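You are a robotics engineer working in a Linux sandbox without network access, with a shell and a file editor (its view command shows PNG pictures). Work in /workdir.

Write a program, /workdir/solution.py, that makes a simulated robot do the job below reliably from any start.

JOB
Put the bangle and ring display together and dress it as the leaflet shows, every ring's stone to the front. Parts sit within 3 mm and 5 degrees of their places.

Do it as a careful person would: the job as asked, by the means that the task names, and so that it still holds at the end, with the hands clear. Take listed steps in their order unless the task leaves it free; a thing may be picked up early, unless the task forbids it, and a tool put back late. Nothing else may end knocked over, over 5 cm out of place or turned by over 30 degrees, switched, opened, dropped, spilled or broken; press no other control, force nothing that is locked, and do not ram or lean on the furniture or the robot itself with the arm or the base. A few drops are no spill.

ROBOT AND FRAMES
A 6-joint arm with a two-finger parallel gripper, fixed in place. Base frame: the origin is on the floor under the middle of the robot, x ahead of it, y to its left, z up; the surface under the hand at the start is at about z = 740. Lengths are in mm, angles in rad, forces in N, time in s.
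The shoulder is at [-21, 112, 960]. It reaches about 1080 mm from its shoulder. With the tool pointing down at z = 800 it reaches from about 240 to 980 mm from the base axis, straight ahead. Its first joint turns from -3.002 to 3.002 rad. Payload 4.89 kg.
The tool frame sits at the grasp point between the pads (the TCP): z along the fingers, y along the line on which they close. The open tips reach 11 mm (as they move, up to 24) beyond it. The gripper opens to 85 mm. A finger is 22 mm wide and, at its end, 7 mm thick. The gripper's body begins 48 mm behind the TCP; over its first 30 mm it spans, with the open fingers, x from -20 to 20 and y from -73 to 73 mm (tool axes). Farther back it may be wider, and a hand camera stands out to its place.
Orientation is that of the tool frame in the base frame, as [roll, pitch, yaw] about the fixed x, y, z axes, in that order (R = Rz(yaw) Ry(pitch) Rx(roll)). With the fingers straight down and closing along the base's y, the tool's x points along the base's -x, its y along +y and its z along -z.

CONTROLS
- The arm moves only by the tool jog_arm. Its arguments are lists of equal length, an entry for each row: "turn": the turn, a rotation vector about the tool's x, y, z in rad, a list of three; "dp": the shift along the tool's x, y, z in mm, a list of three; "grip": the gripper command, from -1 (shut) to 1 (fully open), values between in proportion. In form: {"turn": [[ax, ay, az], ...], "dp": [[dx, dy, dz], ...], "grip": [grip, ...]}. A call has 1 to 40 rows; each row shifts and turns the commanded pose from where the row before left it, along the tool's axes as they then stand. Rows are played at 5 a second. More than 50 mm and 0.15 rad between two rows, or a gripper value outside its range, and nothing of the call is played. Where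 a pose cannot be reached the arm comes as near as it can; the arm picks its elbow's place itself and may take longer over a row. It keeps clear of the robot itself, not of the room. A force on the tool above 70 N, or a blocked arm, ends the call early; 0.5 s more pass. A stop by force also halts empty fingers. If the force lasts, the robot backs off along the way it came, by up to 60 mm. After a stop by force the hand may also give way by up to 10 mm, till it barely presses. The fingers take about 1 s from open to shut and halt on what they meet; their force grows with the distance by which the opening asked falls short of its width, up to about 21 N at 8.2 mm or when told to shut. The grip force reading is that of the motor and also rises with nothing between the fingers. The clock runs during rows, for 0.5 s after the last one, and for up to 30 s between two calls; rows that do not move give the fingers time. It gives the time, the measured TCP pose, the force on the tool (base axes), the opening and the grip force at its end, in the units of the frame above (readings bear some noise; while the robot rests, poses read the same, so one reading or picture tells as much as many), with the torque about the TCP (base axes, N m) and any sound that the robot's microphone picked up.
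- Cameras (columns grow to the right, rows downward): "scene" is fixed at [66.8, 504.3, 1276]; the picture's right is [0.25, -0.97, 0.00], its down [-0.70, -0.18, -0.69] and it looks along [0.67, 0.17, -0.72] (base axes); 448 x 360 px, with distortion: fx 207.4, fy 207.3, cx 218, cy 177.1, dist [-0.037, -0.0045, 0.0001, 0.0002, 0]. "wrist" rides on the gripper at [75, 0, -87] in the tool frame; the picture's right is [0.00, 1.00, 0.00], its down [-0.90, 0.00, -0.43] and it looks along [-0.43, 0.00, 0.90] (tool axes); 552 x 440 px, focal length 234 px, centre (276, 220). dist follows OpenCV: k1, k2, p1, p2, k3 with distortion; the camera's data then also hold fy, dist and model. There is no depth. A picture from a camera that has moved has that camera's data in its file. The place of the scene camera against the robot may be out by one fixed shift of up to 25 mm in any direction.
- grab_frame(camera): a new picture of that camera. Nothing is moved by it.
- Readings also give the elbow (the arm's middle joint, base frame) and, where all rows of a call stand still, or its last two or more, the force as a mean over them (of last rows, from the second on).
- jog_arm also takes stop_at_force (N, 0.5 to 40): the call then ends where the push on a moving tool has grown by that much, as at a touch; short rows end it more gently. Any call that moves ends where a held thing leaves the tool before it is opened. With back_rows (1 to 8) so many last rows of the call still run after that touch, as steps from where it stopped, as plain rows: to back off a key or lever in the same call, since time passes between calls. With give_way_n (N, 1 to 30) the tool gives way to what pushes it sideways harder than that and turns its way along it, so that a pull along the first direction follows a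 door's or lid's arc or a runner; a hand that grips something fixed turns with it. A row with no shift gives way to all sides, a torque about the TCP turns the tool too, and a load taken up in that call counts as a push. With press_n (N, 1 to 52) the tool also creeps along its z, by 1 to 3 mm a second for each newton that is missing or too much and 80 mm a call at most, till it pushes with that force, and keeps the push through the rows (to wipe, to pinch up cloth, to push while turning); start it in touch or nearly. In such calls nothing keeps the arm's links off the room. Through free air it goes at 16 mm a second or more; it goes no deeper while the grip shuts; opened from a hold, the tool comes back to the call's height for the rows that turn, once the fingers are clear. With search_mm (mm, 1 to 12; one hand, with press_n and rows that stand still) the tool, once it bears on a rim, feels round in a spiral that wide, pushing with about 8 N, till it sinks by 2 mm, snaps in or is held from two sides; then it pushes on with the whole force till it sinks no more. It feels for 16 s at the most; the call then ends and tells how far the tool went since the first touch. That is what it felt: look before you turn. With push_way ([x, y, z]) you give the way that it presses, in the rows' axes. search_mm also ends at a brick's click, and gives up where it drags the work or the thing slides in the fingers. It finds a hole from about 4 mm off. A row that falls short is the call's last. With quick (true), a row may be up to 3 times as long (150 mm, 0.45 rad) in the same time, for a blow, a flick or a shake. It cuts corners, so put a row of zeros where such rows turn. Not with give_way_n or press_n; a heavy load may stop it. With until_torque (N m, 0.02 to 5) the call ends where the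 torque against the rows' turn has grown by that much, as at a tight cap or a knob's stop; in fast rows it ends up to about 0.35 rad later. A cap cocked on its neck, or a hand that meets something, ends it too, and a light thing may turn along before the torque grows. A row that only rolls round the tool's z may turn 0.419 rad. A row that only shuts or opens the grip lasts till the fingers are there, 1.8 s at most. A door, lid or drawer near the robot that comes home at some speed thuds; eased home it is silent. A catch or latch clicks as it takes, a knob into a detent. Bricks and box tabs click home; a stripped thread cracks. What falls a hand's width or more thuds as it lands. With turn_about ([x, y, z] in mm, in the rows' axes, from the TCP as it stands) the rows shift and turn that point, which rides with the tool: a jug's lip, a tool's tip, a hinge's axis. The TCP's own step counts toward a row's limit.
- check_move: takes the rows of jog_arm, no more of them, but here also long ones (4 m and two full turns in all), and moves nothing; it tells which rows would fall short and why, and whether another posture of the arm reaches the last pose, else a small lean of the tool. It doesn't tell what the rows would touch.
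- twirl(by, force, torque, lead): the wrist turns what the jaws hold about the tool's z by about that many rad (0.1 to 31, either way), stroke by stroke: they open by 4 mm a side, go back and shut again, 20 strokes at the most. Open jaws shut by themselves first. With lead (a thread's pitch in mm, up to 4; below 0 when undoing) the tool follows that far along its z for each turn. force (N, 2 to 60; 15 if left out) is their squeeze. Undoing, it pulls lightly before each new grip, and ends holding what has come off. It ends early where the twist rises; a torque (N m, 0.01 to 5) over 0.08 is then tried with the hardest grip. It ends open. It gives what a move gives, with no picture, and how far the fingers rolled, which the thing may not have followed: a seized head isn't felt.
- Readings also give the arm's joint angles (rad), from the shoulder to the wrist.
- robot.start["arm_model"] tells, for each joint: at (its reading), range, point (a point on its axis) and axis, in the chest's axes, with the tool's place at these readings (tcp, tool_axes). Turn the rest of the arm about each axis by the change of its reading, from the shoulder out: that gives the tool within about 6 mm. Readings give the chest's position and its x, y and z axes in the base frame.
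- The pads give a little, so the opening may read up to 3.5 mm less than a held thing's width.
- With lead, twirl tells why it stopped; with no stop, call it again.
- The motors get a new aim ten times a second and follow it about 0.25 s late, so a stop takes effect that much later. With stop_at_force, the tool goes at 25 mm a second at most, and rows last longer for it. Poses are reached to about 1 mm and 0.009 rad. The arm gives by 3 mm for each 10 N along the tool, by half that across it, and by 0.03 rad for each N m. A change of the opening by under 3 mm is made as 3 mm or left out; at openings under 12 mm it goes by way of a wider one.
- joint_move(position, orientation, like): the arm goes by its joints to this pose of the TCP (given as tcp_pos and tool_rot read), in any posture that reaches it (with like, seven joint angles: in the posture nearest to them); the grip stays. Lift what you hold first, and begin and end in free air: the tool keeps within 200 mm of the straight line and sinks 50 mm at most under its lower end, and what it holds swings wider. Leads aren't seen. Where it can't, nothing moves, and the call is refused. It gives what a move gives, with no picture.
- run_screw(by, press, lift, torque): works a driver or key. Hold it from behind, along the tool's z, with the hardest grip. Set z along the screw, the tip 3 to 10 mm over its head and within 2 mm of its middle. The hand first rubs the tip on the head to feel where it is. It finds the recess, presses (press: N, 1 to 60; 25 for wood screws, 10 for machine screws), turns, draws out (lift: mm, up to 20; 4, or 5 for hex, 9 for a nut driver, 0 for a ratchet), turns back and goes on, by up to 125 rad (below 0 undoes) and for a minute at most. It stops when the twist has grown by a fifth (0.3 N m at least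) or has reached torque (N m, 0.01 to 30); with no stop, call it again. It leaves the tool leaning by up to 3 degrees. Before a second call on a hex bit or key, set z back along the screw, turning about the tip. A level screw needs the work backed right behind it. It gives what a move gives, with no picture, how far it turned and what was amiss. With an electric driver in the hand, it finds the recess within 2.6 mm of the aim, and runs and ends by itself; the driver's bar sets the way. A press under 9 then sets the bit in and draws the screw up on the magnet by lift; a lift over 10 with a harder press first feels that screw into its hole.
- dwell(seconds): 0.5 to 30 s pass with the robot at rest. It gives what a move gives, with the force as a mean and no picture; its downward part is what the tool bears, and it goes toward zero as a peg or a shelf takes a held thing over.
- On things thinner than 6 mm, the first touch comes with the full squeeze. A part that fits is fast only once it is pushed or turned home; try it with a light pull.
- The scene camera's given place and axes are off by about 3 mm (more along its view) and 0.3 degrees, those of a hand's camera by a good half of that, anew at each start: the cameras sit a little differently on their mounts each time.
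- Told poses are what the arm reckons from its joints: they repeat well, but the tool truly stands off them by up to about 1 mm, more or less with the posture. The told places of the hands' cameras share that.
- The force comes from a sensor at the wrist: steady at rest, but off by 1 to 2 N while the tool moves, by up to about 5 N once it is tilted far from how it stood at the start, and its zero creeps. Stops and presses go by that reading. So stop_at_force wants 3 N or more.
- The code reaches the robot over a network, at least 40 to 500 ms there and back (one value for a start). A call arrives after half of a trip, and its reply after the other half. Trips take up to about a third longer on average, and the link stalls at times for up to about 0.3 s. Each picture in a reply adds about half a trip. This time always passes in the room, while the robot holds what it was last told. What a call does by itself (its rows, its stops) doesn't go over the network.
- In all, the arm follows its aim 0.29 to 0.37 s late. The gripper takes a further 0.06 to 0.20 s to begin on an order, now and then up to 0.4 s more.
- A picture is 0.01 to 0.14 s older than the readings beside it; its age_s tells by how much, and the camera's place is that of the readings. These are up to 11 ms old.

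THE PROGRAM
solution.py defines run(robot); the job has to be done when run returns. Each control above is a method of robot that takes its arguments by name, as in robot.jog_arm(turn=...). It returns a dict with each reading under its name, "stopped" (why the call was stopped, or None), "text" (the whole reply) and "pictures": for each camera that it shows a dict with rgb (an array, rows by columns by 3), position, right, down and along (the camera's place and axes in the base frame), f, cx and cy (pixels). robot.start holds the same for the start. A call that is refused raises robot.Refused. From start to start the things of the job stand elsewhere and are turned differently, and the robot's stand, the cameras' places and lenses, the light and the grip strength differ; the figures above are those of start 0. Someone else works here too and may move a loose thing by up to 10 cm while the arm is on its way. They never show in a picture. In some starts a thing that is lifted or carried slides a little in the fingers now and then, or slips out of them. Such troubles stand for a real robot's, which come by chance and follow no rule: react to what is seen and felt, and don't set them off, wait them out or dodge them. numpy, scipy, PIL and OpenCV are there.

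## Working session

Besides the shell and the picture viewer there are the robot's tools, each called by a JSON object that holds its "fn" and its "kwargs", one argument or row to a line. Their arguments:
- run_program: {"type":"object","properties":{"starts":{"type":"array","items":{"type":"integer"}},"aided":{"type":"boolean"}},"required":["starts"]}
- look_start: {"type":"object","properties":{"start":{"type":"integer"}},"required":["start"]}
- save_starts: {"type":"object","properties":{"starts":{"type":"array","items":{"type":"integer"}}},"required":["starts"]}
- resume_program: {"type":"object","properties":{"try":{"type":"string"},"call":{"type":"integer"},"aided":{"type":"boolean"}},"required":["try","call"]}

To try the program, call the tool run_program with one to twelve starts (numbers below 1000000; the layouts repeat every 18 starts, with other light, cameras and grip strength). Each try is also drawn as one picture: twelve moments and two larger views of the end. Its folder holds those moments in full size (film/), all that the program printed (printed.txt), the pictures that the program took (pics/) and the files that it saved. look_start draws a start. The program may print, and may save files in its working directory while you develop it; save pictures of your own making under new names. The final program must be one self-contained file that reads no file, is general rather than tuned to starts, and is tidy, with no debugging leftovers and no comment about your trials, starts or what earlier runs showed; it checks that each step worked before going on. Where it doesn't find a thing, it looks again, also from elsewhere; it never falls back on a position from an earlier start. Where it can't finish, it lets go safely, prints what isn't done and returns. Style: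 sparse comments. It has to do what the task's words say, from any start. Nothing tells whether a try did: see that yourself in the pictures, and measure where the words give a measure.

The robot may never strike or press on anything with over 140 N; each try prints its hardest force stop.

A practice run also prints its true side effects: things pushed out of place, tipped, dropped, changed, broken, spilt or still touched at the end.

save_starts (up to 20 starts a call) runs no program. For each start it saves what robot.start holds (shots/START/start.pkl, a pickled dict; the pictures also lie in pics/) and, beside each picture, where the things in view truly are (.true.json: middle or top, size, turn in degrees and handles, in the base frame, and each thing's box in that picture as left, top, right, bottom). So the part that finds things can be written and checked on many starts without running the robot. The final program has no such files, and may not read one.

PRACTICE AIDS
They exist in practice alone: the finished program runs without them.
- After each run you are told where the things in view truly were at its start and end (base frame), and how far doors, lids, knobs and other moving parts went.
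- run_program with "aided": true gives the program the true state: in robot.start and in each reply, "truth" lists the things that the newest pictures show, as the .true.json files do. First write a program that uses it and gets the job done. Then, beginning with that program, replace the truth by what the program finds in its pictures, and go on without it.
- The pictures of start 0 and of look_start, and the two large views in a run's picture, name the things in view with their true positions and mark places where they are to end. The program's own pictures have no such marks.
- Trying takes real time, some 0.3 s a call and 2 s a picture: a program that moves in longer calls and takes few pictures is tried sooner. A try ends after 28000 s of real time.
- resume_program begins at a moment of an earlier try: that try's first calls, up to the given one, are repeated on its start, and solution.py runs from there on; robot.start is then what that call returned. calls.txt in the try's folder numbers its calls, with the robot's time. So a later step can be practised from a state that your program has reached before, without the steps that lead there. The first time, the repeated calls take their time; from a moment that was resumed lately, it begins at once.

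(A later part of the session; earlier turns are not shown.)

View /workdir/v/m.png

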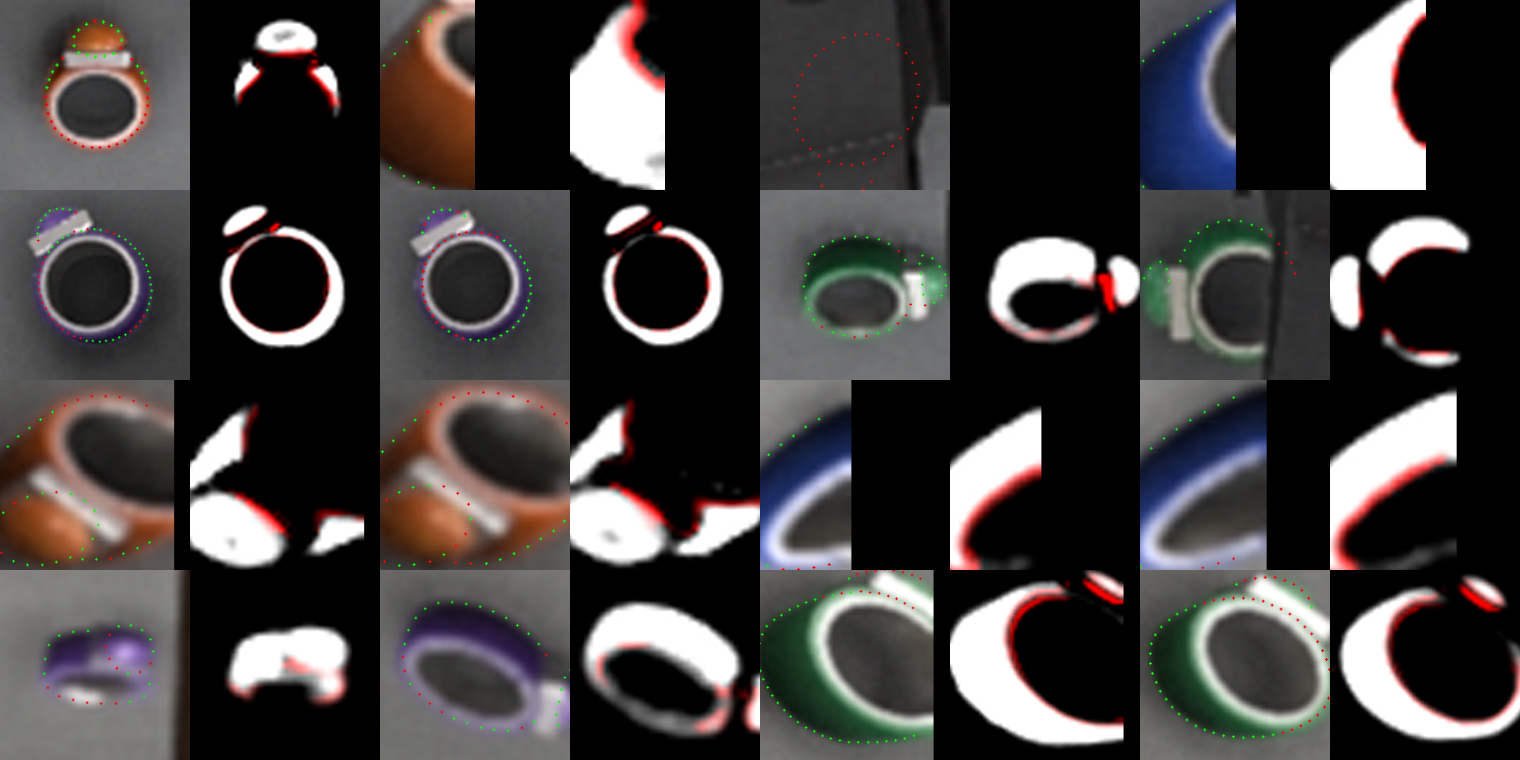

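```bash
cd /workdir && ls && wc -l src/*.py && cat src/a_geom.py src/b_parts.py
```

```text
base.py
devlib.py
h_aided.py
h_log.py
h_s2.py
h_survey.py
mont.py
pics
rect.py
runs
shots
solution.py
src
start0
t_col.py
t_dim.py
t_find.py
t_find2.py
t_fit.py
t_hand.py
t_kin.py
t_leaf.py
t_ring.py
t_show.py
t_v1.py
util.py
v
  182 src/a_geom.py
   97 src/b_parts.py
  258 src/c_arm.py
  264 src/d_vision.py
  109 src/e_find.py
  148 src/f_plan.py
  168 src/g_eyes.py
  143 src/h_hands.py
   82 src/i_job.py
 1451 total
"""Builds the bangle and ring display and dresses it as its leaflet shows."""
import itertools
from functools import lru_cache

import cv2
import numpy as np
from scipy.spatial.transform import Rotation

TABLE = 740.0
X, Y, Z = np.eye(3)


class Trouble(Exception):
    """A step did not work out."""


# ---------------------------------------------------------------- geometry

def unit(v):
    return np.asarray(v, float) / np.linalg.norm(v)


def pose(p=(0, 0, 0), R=None):
    T = np.eye(4)
    T[:3, 3] = p
    if R is not None:
        T[:3, :3] = R
    return T


def shift(x=0.0, y=0.0, z=0.0):
    return pose((x, y, z))


def spin(axis, degrees):
    return pose(R=cv2.Rodrigues(np.asarray(axis, float) * np.radians(degrees))[0])


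def inv(T):
    return pose(-T[:3, :3].T @ T[:3, 3], T[:3, :3].T)


def apply(T, P):
    return np.asarray(P, float) @ T[:3, :3].T + T[:3, 3]


def rotvec(R):
    return Rotation.from_matrix(R[:3, :3]).as_rotvec()


def angle(a, b):
    return np.degrees(np.arccos(np.clip(unit(a) @ unit(b), -1, 1)))


def heading(v):
    return np.degrees(np.arctan2(v[1], v[0]))


def flat(x, y, yaw, z=0.0):
    return shift(x, y, TABLE + z) @ spin(Z, yaw)


def blend(A, B, t):
    turn = Rotation.from_rotvec(t * rotvec(inv(A) @ B)).as_matrix()
    return pose(A[:3, 3] + t * (B[:3, 3] - A[:3, 3]), A[:3, :3] @ turn)


def circle(radius, z, n=32):
    a = np.arange(n) * 2 * np.pi / n
    return np.stack([radius * np.cos(a), radius * np.sin(a), np.full(n, float(z))], 1)


class Box:
    def __init__(self, size, at=None, colour=None):
        self.half = np.array(size, float) / 2
        self.at = np.eye(4) if at is None else at
        self.colour = colour
        self.corners = np.array(list(itertools.product((-1, 1), repeat=3))) * self.half
        self.reach = np.linalg.norm(self.half)

    def distance(self, P):
        d = np.abs(P) - self.half
        return np.linalg.norm(np.maximum(d, 0), axis=-1) + np.minimum(d.max(-1), 0)

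    def skin(self, step):
        axes = [np.linspace(-h, h, int(np.ceil(2 * h / step)) + 1) for h in self.half]
        P = np.stack(np.meshgrid(*axes), -1).reshape(-1, 3)
        return P[self.distance(P) > -1e-6]


class Round:
    """A cylinder, cone, barrel or tube along z, with radius low at its foot and high at its top."""

    def __init__(self, low, high, length, at=None, colour=None, bore=0.0, belly=0.0):
        self.low, self.high, self.h, self.bore, self.belly = low, high, length / 2, bore, belly
        self.at = np.eye(4) if at is None else at
        self.colour = colour
        levels = np.linspace(-self.h, self.h, 5 if belly else 2)
        self.corners = np.vstack([circle(self.radius(z), z) for z in levels])
        self.reach = np.hypot(max(low, high) + belly, self.h)

    def radius(self, z):
        t = np.clip(z / self.h, -1, 1)
        return self.low + (self.high - self.low) * (t + 1) / 2 + self.belly * (1 - t * t)

    def distance(self, P):
        r = np.hypot(P[..., 0], P[..., 1])
        side = r - self.radius(P[..., 2])
        if self.bore:
            side = np.maximum(side, self.bore - r)
        end = np.abs(P[..., 2]) - self.h
        outside = np.hypot(np.maximum(side, 0), np.maximum(end, 0))
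        return outside + np.minimum(np.maximum(side, end), 0)

    def skin(self, step):
        levels = np.linspace(-self.h, self.h, int(np.ceil(2 * self.h / step)) + 1)
        hoops = [(self.radius(z), z) for z in levels]
        for z in (-self.h, self.h):
            hoops += [(r, z) for r in np.arange(self.bore, self.radius(z), step)]
        return np.vstack([circle(r, z, int(2 * np.pi * r / step) + 3) for r, z in hoops])


def skin(solids, step):
    return np.vstack([apply(s.at, s.skin(step)) for s in solids])


def placed(solids, T):
    return [(s, T @ s.at) for s in solids]


def distance(solids, P, far=60.0):
    """Distance of each point from the nearest of the placed solids, capped at far."""
    d = np.full(len(P), far)
    low, high = P.min(0), P.max(0)
    for s, T in solids:
        c = T[:3, 3]
        if np.linalg.norm(np.maximum(np.maximum(low - c, c - high), 0)) < s.reach + far:
            d = np.minimum(d, s.distance((P - c) @ T[:3, :3]))
    return d


# ---------------------------------------------------------------- the hand

def tip(width):
    """How far the finger tips reach beyond the TCP."""
    return float(np.interp(width, (0, 21, 30, 47, 60, 74, 85), (24, 24, 23.4, 21.3, 18.6, 15, 11)))


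def link(a, b, depth, thickness):
    """A finger link between two (y, z) points."""
    a, b = np.array([0, *a]), np.array([0, *b])
    along = unit(b - a)
    at = pose((a + b) / 2, np.array([X, np.cross(along, X), along]).T)
    return Box((depth, thickness, np.linalg.norm(b - a) + thickness * 0.7), at)


@lru_cache(None)
def hand(width):
    y, z = width / 2, tip(width)
    knee = (53 + 0.14 * width, -58 - 0.32 * width)
    finger = [Box((22, 7, 38), shift(0, y + 3.5, z - 19)),
              link((y + 7, z - 19), (y + 24, z - 50), 14, 9),
              link((y + 7, z - 40), (y + 24, z - 51), 27, 12),
              link((y + 8, z - 44), (13, -78), 39, 13),
              link((y + 25, z - 51), knee, 27, 13),
              link((31, -84), knee, 20, 13)]
    mirrored = [Box(2 * s.half, spin(Z, 180) @ s.at) for s in finger]
    return finger + mirrored + [Box((40, 44, 14), shift(z=-55)),
                                Box((40, 76, 20), shift(z=-70)),
                                Round(39, 39, 88, shift(z=-126)),
                                Box((26, 40, 44), shift(-46, 0, -97)),
                                Box((44, 14, 14), shift(54, 0, -109) @ spin(Y, -25.5)),
                                Box((28, 40, 26), shift(80, 0, -97) @ spin(Y, -25.5))]


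@lru_cache(None)
def hand_skin(width):
    """Points on the hand, and the room that each should be given."""
    solids = hand(width)
    room = [0, 1, 2, 2, 3, 3] * 2 + [2, 3, 4, 5, 5, 6]
    points = [skin([s], 6 + 1.5 * r) for s, r in zip(solids, room)]
    return np.vstack(points), np.concatenate([np.full(len(p), r) for p, r in zip(points, room)])


# ---------------------------------------------------------------- the kit
# Board axes: x along the row of pins, y towards the socket, so the front is -y.

BOARD_TOP, PIN_HEIGHT, PIN_Y, SOCKET_Y = 30.0, 13.0, -48.0, 50.0
PIN_X = (-112.0, -56.0, 0.0, 56.0, 112.0)
POST_BODY, TENON, BLOCK, BAR_HALF, BAR_RADIUS = 120.0, 22.0, 46.0, 128.0, 22.0
BANGLE_RADIUS, BANGLE_BORE, BANGLE_WIDTH = 37.0, 32.5, 15.0
CONE_RADIUS, CONE_FOOT, CONE_LOW, CONE_HIGH = 15.2, 16.0, 13.2, 2.8
RING_RADIUS, RING_BORE, RING_HEIGHT = 11.5, 9.0, 9.0
CONE_HEIGHTS = {'short': 52.0, 'medium': 68.0, 'tall': 84.0}

# What the leaflet shows, in its order: places along the bar, and the pins from the left.
BANGLE_STEPS = ({'gilt': -54.0, 'red': 54.0}, {'green': -97.0, 'blue': 97.0})
CONE_ROW = ('short', 'medium', 'tall', 'medium', 'short')
RING_ROW = ('orange', 'blue', 'purple', 'green', 'pink')


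@lru_cache(None)
def shape(kind, variant=None):
    if kind == 'board':
        pins = [Round(2.5, 2.5, PIN_HEIGHT, shift(x, PIN_Y, BOARD_TOP + PIN_HEIGHT / 2)) for x in PIN_X]
        return [Box((300, 170, BOARD_TOP), shift(z=BOARD_TOP / 2), 'wood')] + pins
    if kind == 'post':
        tenons = [Box((16, 16, TENON), shift(z=s * (POST_BODY + TENON) / 2), 'beech') for s in (-1, 1)]
        return [Box((28, 28, POST_BODY), None, 'wood')] + tenons
    if kind == 'bar':
        arm = BAR_HALF - BLOCK / 2
        arms = [Round(BAR_RADIUS, BAR_RADIUS, arm, shift(s * (BAR_HALF - arm / 2)) @ spin(Y, 90), 'cream')
                for s in (-1, 1)]
        return [Box((BLOCK,) * 3, None, 'wood')] + arms
    if kind == 'bangle':
        return [Round(35.6, 35.6, BANGLE_WIDTH, None, variant + ' glossy', BANGLE_BORE, 1.7)]
    if kind == 'cone':
        h = CONE_HEIGHTS[variant] - 0.8
        return [Round(CONE_RADIUS, CONE_RADIUS, CONE_FOOT, shift(z=CONE_FOOT / 2), 'wood'),
                Round(CONE_LOW, CONE_HIGH, h - CONE_FOOT, shift(z=(h + CONE_FOOT) / 2), 'cream')]
    if kind == 'ring':
        return [Round(11.1, 11.1, RING_HEIGHT, None, variant + ' glossy', RING_BORE, 0.7),
                Box((13.5, 3, 8), shift(y=-12.5)),
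                Round(5.3, 1.5, 5, shift(y=-16.5) @ spin(X, 90), variant + ' glossy', 0, 1.3)]
    if kind == 'leaflet':
        return [Box((423, 2, 303), spin(X, -29.6) @ shift(0, 1, 151.5), 'paper'),
                Box((423, 165, 2), shift(0, 82.5, 1))]
    raise ValueError(kind)


class Part:
    def __init__(self, kind, variant=None, T=None, pin=None):
        self.kind, self.variant, self.T, self.pin = kind, variant, T, pin
        self.shape = shape(kind, variant)
        self.fitted = False

    def __str__(self):
        return f'{self.variant} {self.kind}' if self.variant else self.kind

    def solids(self, T=None):
        return placed(self.shape, self.T if T is None else T)

    @property
    def skin(self):
        return part_skin(self.kind, self.variant)


@lru_cache(None)
def part_skin(kind, variant):
    return skin(shape(kind, variant), 5 if kind in ('ring', 'cone') else 8)


@lru_cache(None)
def symmetries(kind):
    """The turns that leave a part looking the same."""
    yaws = {'post': 90, 'bar': 180, 'bangle': 15, 'cone': 15}.get(kind, 360)
    flips = (0, 180) if kind in ('post', 'bangle', 'ring') else (0,)
    return [spin(Y, flip) @ spin(Z, yaw) for flip in flips for yaw in range(0, 360, yaws)]


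def home(part):
    """Where a part belongs, in the board's frame."""
    bar = shift(0, SOCKET_Y, BOARD_TOP + POST_BODY + BLOCK / 2)
    if part.kind == 'post':
        return shift(0, SOCKET_Y, BOARD_TOP + POST_BODY / 2)
    if part.kind == 'bar':
        return bar
    if part.kind == 'bangle':
        return on_bar({**BANGLE_STEPS[0], **BANGLE_STEPS[1]}[part.variant])
    if part.kind == 'cone':
        return shift(PIN_X[part.pin], PIN_Y, BOARD_TOP)
    pin = RING_ROW.index(part.variant)
    rise = (CONE_HEIGHTS[CONE_ROW[pin]] - CONE_FOOT) * (CONE_LOW - RING_BORE) / (CONE_LOW - CONE_HIGH)
    return shift(PIN_X[pin], PIN_Y, BOARD_TOP + CONE_FOOT + rise + RING_HEIGHT / 2)


def on_bar(x):
    """A bangle hanging from the bar, in the board's frame."""
    return shift(x, SOCKET_Y, BOARD_TOP + POST_BODY + BLOCK / 2 + BAR_RADIUS - BANGLE_BORE) @ spin(Y, 90)
```

```bash
cd /workdir && cat src/c_arm.py src/d_vision.py
```

```text
# ---------------------------------------------------------------- the arm

class Linkage:
    """Kinematics of the six joints, elbow up and wrist unflipped."""

    def __init__(self, start):
        model = start['arm_model']
        self.joints = [i for i, (low, high) in enumerate(model['range']) if high > low]
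        self.low, self.high = np.array(model['range'])[self.joints].T
        P, axes = (np.array(model[key])[self.joints] for key in ('point', 'axis'))
        self.base = P[0] + start['chest position']
        self.upper, self.fore = (np.linalg.norm(np.cross(P[i + 1] - P[i], axes[1])) for i in (1, 2))
        self.side = (P[4] - P[0]) @ axes[1]
        self.wrist = abs((P[5] - P[3]) @ axes[4])
        self.length = abs((model['tcp'] - P[4]) @ axes[5])

    def chain(self, q):
        e = np.array([np.cos(q[0]), np.sin(q[0]), 0])
        n = np.array([-e[1], e[0], 0])
        elbow = self.base + self.upper * (e * np.sin(q[1]) + Z * np.cos(q[1]))
        knuckle = elbow + self.fore * (e * np.sin(q[1] + q[2]) + Z * np.cos(q[1] + q[2]))
        rise = q[3] - q[1] - q[2]
        u = e * np.cos(rise) + Z * np.sin(rise)
        z = (e * np.sin(rise) - Z * np.cos(rise)) * np.sin(q[4]) + n * np.cos(q[4])
        return n, u, z, elbow, knuckle, knuckle + self.side * n + self.wrist * u

    def forward(self, q):
        _, u, z, _, _, wrist = self.chain(q)
        x = -u * np.cos(q[5]) - np.cross(z, u) * np.sin(q[5])
        return pose(wrist + self.length * z, np.array([x, np.cross(z, x), z]).T)

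    def inverse(self, T, spare=0.06):
        x, z = T[:3, 0], T[:3, 2]
        w = T[:3, 3] - self.length * z - self.base
        r = np.hypot(w[0], w[1])
        if r < self.side + 40:
            return None
        pan = np.arctan2(w[1], w[0]) - np.arcsin(self.side / r)
        e = np.array([np.cos(pan), np.sin(pan), 0])
        n = np.array([-e[1], e[0], 0])
        if abs(z @ n) > 0.95:
            return None
        u = unit(np.cross(z, n))
        a, b = (w - self.wrist * u) @ e, (w - self.wrist * u)[2]
        c = (a * a + b * b - self.upper ** 2 - self.fore ** 2) / (2 * self.upper * self.fore)
        if abs(c) > 1 or u @ e < -0.3:
            return None
        elbow = np.arccos(c)
        lift = np.arctan2(a, b) - np.arctan2(self.fore * np.sin(elbow), self.upper + self.fore * c)
        q = np.array([pan, lift, elbow, lift + elbow + np.arctan2(u[2], u @ e), np.arccos(z @ n),
                      np.arctan2(-x @ np.cross(z, u), -x @ u)])
        return q if np.all((q > self.low + spare) & (q < self.high - spare)) else None

    def spheres(self, q):
        """Centres and radii that cover the upper arm and forearm, and the wrist."""
        n, u, z, elbow, knuckle, wrist = self.chain(q)

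        def string(*runs):
            P = [np.linspace(a, b, count) for a, b, count, _ in runs]
            return np.vstack(P), np.concatenate([np.full(count, r) for _, _, count, r in runs])

        corner = knuckle + self.side * n
        inner = string((self.base - 150 * Z, self.base + 20 * Z, 4, 75),
                       (self.base + 138 * n, elbow + 138 * n, 11, 62),
                       (elbow - 20 * n, elbow + 138 * n, 4, 62))
        forearm = string((elbow, knuckle, 13, 46))
        outer = string((knuckle - 25 * n, corner, 6, 47), (corner - 25 * u, wrist, 5, 47),
                       (wrist - 25 * z, wrist + 70 * z, 4, 44))
        return inner, forearm, outer


class Arm:
    """Moves the robot and keeps its latest readings."""

    def __init__(self, robot):
        self.robot = robot
        self.links = Linkage(robot.start)
        self.read(robot.start)
        self.aim = self.T
        self.grip = 1.0
        self.mount = inv(self.T) @ camera_pose(robot.start['pictures']['wrist'])

    def read(self, reply):
        self.reply = reply
        self.T = pose(reply['tcp_pos'], Rotation.from_euler('xyz', reply['tool_rot']).as_matrix())
        self.q = np.array(reply['joint angles'])[self.links.joints]
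        self.width = reply['width']
        self.force = np.array(reply['force'])
        return reply['stopped']

    def follow(self, poses, **options):
        """Plays one row for each pose; returns why it stopped, or None."""
        for i in range(0, len(poses), 40):
            chunk = poses[i:i + 40]
            steps = [inv(a) @ b for a, b in zip([self.aim] + chunk, chunk)]
            stopped = self.read(self.robot.jog_arm(turn=[rotvec(s).tolist() for s in steps],
                                                   dp=[s[:3, 3].tolist() for s in steps],
                                                   grip=[self.grip] * len(steps), **options))
            off = np.linalg.norm(self.T[:3, 3] - chunk[-1][:3, 3])
            if stopped or 'press_n' in options or off > 4:
                self.aim = self.T
            else:
                self.aim = blend(chunk[-1], self.T, 0.15)
            if stopped:
                return stopped
        return None

    def line(self, T, step=25.0, rest=1, **options):
        D = inv(self.aim) @ T
        n = int(max(np.linalg.norm(D[:3, 3]) / step, np.linalg.norm(rotvec(D)) / 0.1)) + 1
        return self.follow([blend(self.aim, T, (i + 1) / n) for i in range(n)] + [T] * rest, **options)

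    def run_path(self, path, T):
        """Follows a joint path that ends at the pose T, easing in and out of each corner."""
        poses = []
        for a, b in zip(path, path[1:]):
            probe = [self.links.forward(a + (b - a) * t) for t in np.linspace(0, 1, 13)]
            steps = [inv(A) @ B for A, B in zip(probe, probe[1:])]
            rate = max(max(np.linalg.norm(s[:3, 3]) / 44, np.linalg.norm(rotvec(s)) / 0.13) for s in steps)
            n = int(12 * rate) + 3
            speed = np.minimum(np.minimum(np.arange(1, n + 1), np.arange(n, 0, -1)), 2.0)
            poses += [self.links.forward(a + (b - a) * t) for t in np.cumsum(speed) / speed.sum()]
        return self.follow(poses[:-1] + [T, T])

    def jaws(self, opening):
        self.grip = float(np.clip(opening / 42.5 - 1, -1, 1))
        return self.follow([self.aim] * 2)


# ---------------------------------------------------------------- room and routes

class Room:
    """What stands where, and how the arm gets round it."""

    def __init__(self, links):
        self.links = links
        self.parts = []
        self.ground = None
        self.fixed = placed([Box((390, 380, 200), shift(-5, 0, links.base[2] - 260))], np.eye(4))

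    def solids(self, without=()):
        return self.fixed + [s for p in self.parts if p not in without and p.T is not None for s in p.solids()]

    def mark_ground(self):
        """Notes the stretch of table that the kit covers."""
        P = np.vstack([apply(T, s.corners) for p in self.parts if p.T is not None for s, T in p.solids()])
        self.ground = cv2.convexHull(P[:, :2].astype(np.float32))

    def stray(self, points):
        """How far the points lie outside the space between the robot and the kit."""
        if self.ground is None:
            return 0.0
        around = circle(300, 0, 8)[:, None, :2] + self.links.base[:2]
        fence = cv2.convexHull(np.vstack([self.ground, around]).astype(np.float32))
        return max(0.0, *(-cv2.pointPolygonTest(fence, (float(p[0]), float(p[1])), True) for p in points))

    def gap(self, T, width, solids, load=None, load_solids=None, q=None):
        """Least clearance of arm, hand and load at the tool pose T: from things, and from the table."""
        q = self.links.inverse(T) if q is None else q
        if q is None:
            return -99.0, -99.0
        points, room = hand_skin(int(round(width)))
        P = apply(T, points)
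        things, table = (distance(solids, P) - room).min(), (P[:, 2] - room).min() - TABLE
        if load is not None:
            L = apply(T, load)
            things = min(things, distance(solids if load_solids is None else load_solids, L).min())
            P = np.vstack([P[::5], L[::3]])
        else:
            P = P[::5]
        inner, forearm, outer = self.links.spheres(q)
        C, r = (np.concatenate(v) for v in zip(inner, forearm, outer))
        things = min(things, (distance(solids, C[4:], 130.0) - r[4:]).min() - 4)
        table = min(table, (C[4:, 2] - r[4:]).min() - TABLE - 12)
        for A, spare, (B, radii) in ((P, 12, inner), (P, 8, forearm), (outer[0], 60, inner)):
            apart = np.linalg.norm(A[:, None] - B, axis=2) - radii
            things = min(things, apart.min() - spare)
        return things, table

    def passable(self, a, b, need, width, solids, load):
        A, B = self.links.forward(a), self.links.forward(b)
        turn = np.abs(b - a)
        n = int((np.linalg.norm(A[:3, 3] - B[:3, 3]) + 130 * turn[3:].sum() + 150 * turn[:3].sum()) / 22) + 2
        for t in sorted(np.arange(1, n) / n, key=lambda t: (t * n) % 4):
            q = a + (b - a) * t
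            T = self.links.forward(q)
            things, table = self.gap(T, width, solids, load, q=q)
            if load is not None:
                table = min(table, apply(T, load)[:, 2].min() - TABLE)
            if min(things, table) < need(T):
                return False
        return True

    def raised(self, q, height):
        T = shift(z=height) @ self.links.forward(q)
        inward = unit((self.links.base - T[:3, 3]) * (1, 1, 0))
        for pull in range(0, 240, 20):
            r = self.links.inverse(pose(inward * pull) @ T, 0.0)
            if r is not None and r[2] > min(q[2], 0.45) and abs(r[5] - q[5]) < 1.5:
                return r
        return q

    def route(self, start, goal, width, load=None, without=(), margin=22.0):
        """A joint path with room to spare, as low as will do, or None."""
        solids = self.solids(without)
        ends = []
        for q in (start, goal):
            T = self.links.forward(q)
            gap = min(self.gap(T, width, solids, load, q=q))
            if load is not None:
                gap = min(gap, apply(T, load)[:, 2].min() - TABLE)
            ends.append((T[:3, 3], gap))

        def need(T):
            return min(margin, *(0.7 * min(gap, margin) - 1.5 + 0.12 * np.linalg.norm(T[:3, 3] - p)
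                                 for p, gap in ends))

        known = {}

        def works(path):
            for a, b in zip(path, path[1:]):
                key = a.tobytes() + b.tobytes()
                if key not in known:
                    known[key] = self.passable(a, b, need, width, solids, load)
                if not known[key]:
                    return False
            return True

        def tidy(path):
            return [q for i, q in enumerate(path) if i == 0 or np.abs(q - path[i - 1]).max() > 1e-6]

        z0, z1 = ends[0][0][2], ends[1][0][2]
        if works([start, goal]):
            return [start, goal]
        levels = TABLE + np.array([70, 110, 160, 220, 290, 360])
        for level in levels:
            path = tidy([start, self.raised(start, max(level - z0, 0)), self.raised(goal, max(level - z1, 0)), goal])
            if works(path):
                return path
        random = np.random.default_rng(0)

        def nearby(q):
            T = self.links.forward(q)
            T = pose(random.normal(0, 60, 3) + (0, 0, 70) - T[:3, 2] * random.uniform(0, 90)) @ T
            r = self.links.inverse(T @ spin(unit(random.normal(size=3)), random.uniform(0, 25)))
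            return r if r is not None and abs(r[5] - q[5]) < 1.5 else q

        for _ in range(150):
            a, b = nearby(start), nearby(goal)
            if works([start, a]) and works([b, goal]):
                for level in levels[1::2]:
                    middle = [self.raised(q, max(level - self.links.forward(q)[2, 3], 0)) for q in (a, b)]
                    path = tidy([start, a, *middle, b, goal])
                    if works(path):
                        return path
        return None


# ---------------------------------------------------------------- pictures

# Hue and its half range in the plane of (log R/G, log B/G), and the strengths where a colour begins and is sure.
COLOURS = {'wood': (-33, 22, 0.08, 0.17), 'beech': (-75, 32, 0.12, 0.22), 'gilt': (-72, 20, 0.2, 0.42),
           'red': (-8, 16, 0.35, 0.65), 'green': (-152, 35, 0.06, 0.3), 'blue': (120, 30, 0.08, 0.35),
           'orange': (-41, 20, 0.15, 0.55), 'purple': (66, 27, 0.07, 0.3), 'pink': (14, 27, 0.07, 0.22),
           'cream': (-62, 30, 0.04, 0.085)}


def ramp(v, low, high):
    return np.clip((v - low) / (high - low), 0, 1)


def sample(image, uv):
    rows = uv.reshape(-1, 1, 2).astype(np.float32)
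    parts = [cv2.remap(image, rows[i:i + 30000], None, cv2.INTER_LINEAR, borderMode=cv2.BORDER_CONSTANT)
             for i in range(0, len(rows), 30000)]
    return np.concatenate(parts).reshape(uv.shape[:-1] + image.shape[2:])


def camera_pose(picture):
    axes = Rotation.from_matrix(np.array([picture[k] for k in ('right', 'down', 'along')]).T)
    return pose(picture['position'], axes.as_matrix())


def table_grey(pictures):
    """The commonest near-neutral colour, which is the table's."""
    rgb = np.vstack([cv2.blur(p['rgb'], (5, 5))[::4, ::4].reshape(-1, 3) for p in pictures]) + 4.0
    rgb = rgb[(rgb[:, 1] > 0.6 * np.percentile(rgb[:, 1], 60)) & (rgb.max(1) < 250)]
    tint = np.log(rgb[:, [0, 2]] / rgb[:, [1]])
    centre = np.zeros(2)
    for radius in (0.2, 0.12, 0.08, 0.05, 0.04):
        near = np.linalg.norm(tint - centre, axis=1) < radius
        if near.any():
            centre, grey = np.median(tint[near], axis=0), np.median(rgb[near, 1])
    return grey * np.exp([centre[0], 0, centre[1]])


class View:
    """One picture with its camera; the hand is masked out of the wrist camera's."""

    def __init__(self, picture, grey, tool=None, width=None):
        self.f, self.centre = picture['f'], np.array([picture['cx'], picture['cy']])
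        self.K = np.array([[self.f, 0, self.centre[0]], [0, self.f, self.centre[1]], [0, 0, 1]])
        self.picture, rgb = picture, picture['rgb']
        if picture.get('dist') is not None:
            lens = self.K.copy()
            lens[1, 1] = picture.get('fy', self.f)
            rgb = cv2.undistort(rgb, lens, np.array(picture['dist'], float), None, self.K)
        self.rgb = rgb.astype(np.float32)
        self.told = self.camera = camera_pose(picture)
        self.tool, self.width = tool, width
        level = np.log((cv2.GaussianBlur(self.rgb, (0, 0), 0.6) + 4) / grey.astype(np.float32))
        a, b = level[..., 0] - level[..., 1], level[..., 2] - level[..., 1]
        self.light, self.strength, self.hue = level.mean(2), np.hypot(a, b), np.degrees(np.arctan2(b, a))
        self.maps = {}
        self.open = np.zeros(rgb.shape[:2], np.float32)
        self.open[2:-2, 2:-2] = 1
        if tool is not None:
            self.open *= 1 - self.cover(placed(hand(int(round(width)))[:-2], tool), 3)

    def pixels(self, Q):
        return Q[..., :2] / np.maximum(Q[..., 2:], 1.0) * self.f + self.centre

    def project(self, P):
        Q = apply(inv(self.camera), P)
        return np.where(Q[..., 2:] > 20, self.pixels(Q), -99.0)

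    def on_level(self, uv, z):
        uv = np.asarray(uv, float)
        rays = np.concatenate([(uv - self.centre) / self.f, np.ones(uv.shape[:-1] + (1,))], -1) @ self.camera[:3, :3].T
        return self.camera[:3, 3] + rays * (z - self.camera[2, 3]) / np.minimum(rays[..., 2:], -1e-3)

    def nearness(self):
        """A weight for each pixel that falls off with the distance of the table it shows."""
        rows, columns = self.open.shape
        table = self.on_level(np.stack(np.meshgrid(np.linspace(0, columns, 24), np.linspace(0, rows, 24)), -1), TABLE)
        far = np.linalg.norm(table - self.camera[:3, 3], axis=2)
        return cv2.resize(((300 / np.maximum(far, 200)) ** 2 * (far < 1800)).astype(np.float32), (columns, rows))

    def cover(self, solids, grow=0):
        mask = np.zeros(self.rgb.shape[:2], np.uint8)
        for s, T in solids:
            Q = apply(inv(self.camera) @ T, s.corners)
            if Q[:, 2].min() < 10:
                Q = apply(inv(self.camera) @ T, s.skin(s.reach / 8))
                Q = Q[Q[:, 2] > 10]
            if len(Q) > 2:
                cv2.fillConvexPoly(mask, cv2.convexHull(np.round(self.pixels(Q)).astype(np.int32)), 1)
        return cv2.dilate(mask, np.ones((2 * grow + 1,) * 2, np.uint8))

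    def colour(self, name):
        """How surely each pixel shows the named material."""
        if name not in self.maps:
            light, strength = self.light, self.strength
            if name == 'black':
                sure = ramp(-light, 0.2, 0.55)
            elif name == 'paper':
                sure = ramp(light, 0.15, 0.33) * ramp(-strength, -0.3, -0.18)
            elif name == 'print':
                busy = cv2.GaussianBlur(np.abs(light - cv2.GaussianBlur(light, (0, 0), 1.5)).clip(0, 0.1), (0, 0), 5)
                sure = ramp(busy, 0.012, 0.03) * ramp(cv2.GaussianBlur(self.colour('paper'), (0, 0), 4), 0.1, 0.4)
            else:
                plain = name.split()[0]
                hue, spread, low, high = COLOURS[plain]
                off = np.abs((self.hue - hue + 180) % 360 - 180)
                sure = ramp(-off, -spread, -0.6 * spread) * ramp(strength, low, high)
                if name.endswith('glossy'):
                    pale = ramp(-off, -1.3 * spread, -0.8 * spread) * ramp(strength, 0.06, 0.2)
                    beside = cv2.dilate(ramp(sure, 0.3, 0.7), np.ones((5, 5)))
                    sure = np.maximum(sure, beside * np.maximum(pale * ramp(light, -0.3, 0.0), ramp(light, 0.35, 0.6)))
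                elif name == 'wood':
                    sure *= ramp(-light, -0.4, -0.2) * ramp(-strength, -0.9, -0.65)
                elif name == 'beech':
                    sure *= ramp(light, -0.45, -0.15)
                elif name == 'cream':
                    sure = np.maximum(sure * ramp(light, -0.55, -0.3), np.maximum(
                        ramp(light, 0.35, 0.5), ramp(self.rgb.min(2), 225, 245))) * ramp(-strength, -0.27, -0.2)
            self.maps[name] = sure.astype(np.float32)
        return self.maps[name]


# ---------------------------------------------------------------- fitting shapes to pictures

def rim(view, points, C, spacing):
    """Points along the outline of a convex cloud as the view sees it, with their outward normals."""
    uv = view.pixels(apply(C, points))
    order = cv2.convexHull(uv.astype(np.float32), returnPoints=False)[:, 0]
    a, b = order, np.roll(order, -1)
    edge = uv[b] - uv[a]
    length = np.linalg.norm(edge, axis=1) + 1e-9
    ends = np.cumsum(length)
    at = np.linspace(0, ends[-1], int(np.clip(ends[-1] / spacing, 12, 240)), endpoint=False) + 1e-6
    i = np.searchsorted(ends, at).clip(0, len(ends) - 1)
    t = (1 - (ends[i] - at) / length[i])[:, None]
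    normal = edge[i][:, ::-1] * (1, -1) / length[i, None]
    normal *= np.sign(np.sum(normal * (uv[a[i]] - uv.mean(0)), axis=1))[:, None]
    return points[a[i]] * (1 - t) + points[b[i]] * t, normal


def outline(view, solids, C, others=(), masked=True):
    """Visible outline points of a shape whose pose in the camera's frame is C, solid by solid."""
    found = []
    for s in solids:
        corners = apply(s.at, s.corners)
        if s.colour is None or apply(C, corners)[:, 2].min() < 15:
            continue
        P, N = rim(view, corners, C, 2.5)
        if getattr(s, 'bore', 0) > 15:
            hoops = [apply(s.at, circle(s.bore, z)) for z in (-s.h, s.h)]
            for own, other in (hoops, hoops[::-1]):
                H, M = rim(view, own, C, 2.5)
                fence = view.pixels(apply(C, other)).astype(np.float32)
                inside = [cv2.pointPolygonTest(fence, tuple(uv), False) >= 0 for uv in view.pixels(apply(C, H))]
                P, N = np.vstack([P, H[inside]]), np.vstack([N, -M[inside]])
        uv = view.pixels(apply(C, P))
        keep = np.all((uv > 3) & (uv < np.array(view.open.shape[::-1]) - 4), axis=1)
        if masked:
            keep &= sample(view.open, uv) > 0.99
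        P, N = P[keep], N[keep]
        if len(P):
            W = apply(view.camera @ C, P)
            towards = view.camera[:3, 3] - W
            towards /= np.linalg.norm(towards, axis=1)[:, None]
            steps = np.cumsum(np.linspace(1.0, 12.0, 36))
            rays = (W[:, None] + towards[:, None] * steps[:, None]).reshape(-1, 3)
            near = placed([o for o in solids if o is not s], view.camera @ C) + list(others)
            clear = distance(near, rays, 1.0).reshape(len(P), -1).min(1) > -0.25
            if clear.any():
                found.append((s, P[clear], N[clear]))
    return found


def edges(view, colour, uv, normal, radius):
    """How far along each normal the material ends, and how clearly."""
    t = np.arange(-radius - 3, radius + 3.01, 0.5)
    at = uv[:, None] + normal[:, None] * t[:, None]
    along = normal[:, None, ::-1] * (0.7, -0.7)
    rgb = (sample(view.rgb, at + along) + sample(view.rgb, at - along)) / 2
    sure = sample(view.colour(colour), at)
    n = len(t) - 12
    inner = sum(sure[:, k:k + n] for k in (1, 2, 3, 4)) / 4
    outer = sum(sure[:, k:k + n] for k in (8, 9, 10, 11)) / 4
    step = np.linalg.norm(rgb[:, 2:] - rgb[:, :-2], axis=2)
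    middle = step[:, 5:5 + n]
    peak = (middle >= step[:, 4:4 + n]) & (middle >= step[:, 6:6 + n])
    clarity = np.maximum(inner - outer, 0) + 0.1 * inner
    merit = peak * clarity * np.sqrt(middle) * np.exp(-0.5 * (t[6:-6] / (radius + 0.5)) ** 2)
    row, best = np.arange(len(uv)), merit.argmax(1)
    left, top, right = (step[row, best + k] for k in (4, 5, 6))
    fine = np.clip(0.25 * (right - left) / np.maximum(2 * top - left - right, 1e-6), -0.25, 0.25)
    return t[6 + best] + fine, np.minimum(1.6 * clarity[row, best], 1) * ramp(top, 2, 10) * (merit[row, best] > 0)


def solve(sightings, spread, radii, others=()):
    """Finds the parameters x that lay the outlines of sightings(x) on their edges.

    sightings(x) lists (view, solids, pose in the camera's frame, masked); spread is the prior on x.
    """
    spread = np.array(spread, float)
    free = np.flatnonzero(spread)
    x = np.zeros(len(spread))
    for radius in radii:
        marks = []
        for i, (view, solids, C, masked) in enumerate(sightings(x)):
            for s, P, N in outline(view, solids, C, others, masked):
                uv = view.pixels(apply(C, P))
                offset, weight = edges(view, s.colour, uv, N, radius)
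                marks.append((i, P, N, np.sum(uv * N, axis=1) + offset, weight))
        if not marks:
            break
        weight = np.concatenate([m[4] for m in marks])

        def misses(x):
            seen = sightings(x)
            return np.concatenate([np.sum(seen[i][0].pixels(apply(seen[i][2], P)) * N, axis=1) - goal
                                   for i, P, N, goal, _ in marks])

        r = misses(x)
        J = np.stack([(misses(x + 0.01 * np.eye(len(x))[k]) - r) / 0.01 for k in free], 1)
        dx = np.zeros(len(free))
        for scale in (radius, radius / 2, radius / 4, radius / 4):
            w = weight / (1 + ((r + J @ dx) / max(scale, 0.6)) ** 2) ** 2
            prior = 1 / spread[free] ** 2
            dx = -np.linalg.solve(J.T @ (J * w[:, None]) + np.diag(prior), J.T @ (w * r) + prior * x[free])
        x[free] += dx
    return x


def nudge(x):
    """The pose for three shifts in mm and three turns in degrees."""
    return pose(x[:3], cv2.Rodrigues(np.radians(x[3:6]))[0])


ON_TABLE = (30, 30, 0, 0, 0, 25)


def refine(solids, T, views, spread=ON_TABLE, frame=None, radii=(6, 4, 3, 2, 2), others=()):
    """The pose near T that fits the views best; it moves along and about the axes of frame."""
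    frame = pose(T[:3, 3]) if frame is None else frame
    rest = inv(frame) @ T
    eyes = [inv(v.camera) @ frame for v in views]

    def sightings(x):
        moved = nudge(x) @ rest
        return [(v, solids, eye @ moved, True) for v, eye in zip(views, eyes)]

    return frame @ nudge(solve(sightings, spread, radii, others)) @ rest


def support(solids, T, views, others=(), slack=1.2):
    """The share of the visible outline that lies on a fitting edge, and the number of points judged."""
    votes = {}
    for view in views:
        C = inv(view.camera) @ T
        for s, P, N in outline(view, solids, C, others):
            offset, weight = edges(view, s.colour, view.pixels(apply(C, P)), N, 2)
            votes.setdefault(s.colour, []).append(weight * ramp(-np.abs(offset), -slack - 0.6, -slack + 0.4))
    if not votes:
        return 0.0, 0
    votes = [np.concatenate(v) for v in votes.values()]
    return float(np.average([v.mean() for v in votes], weights=[len(v) ** 0.5 for v in votes])), sum(map(len, votes))
```

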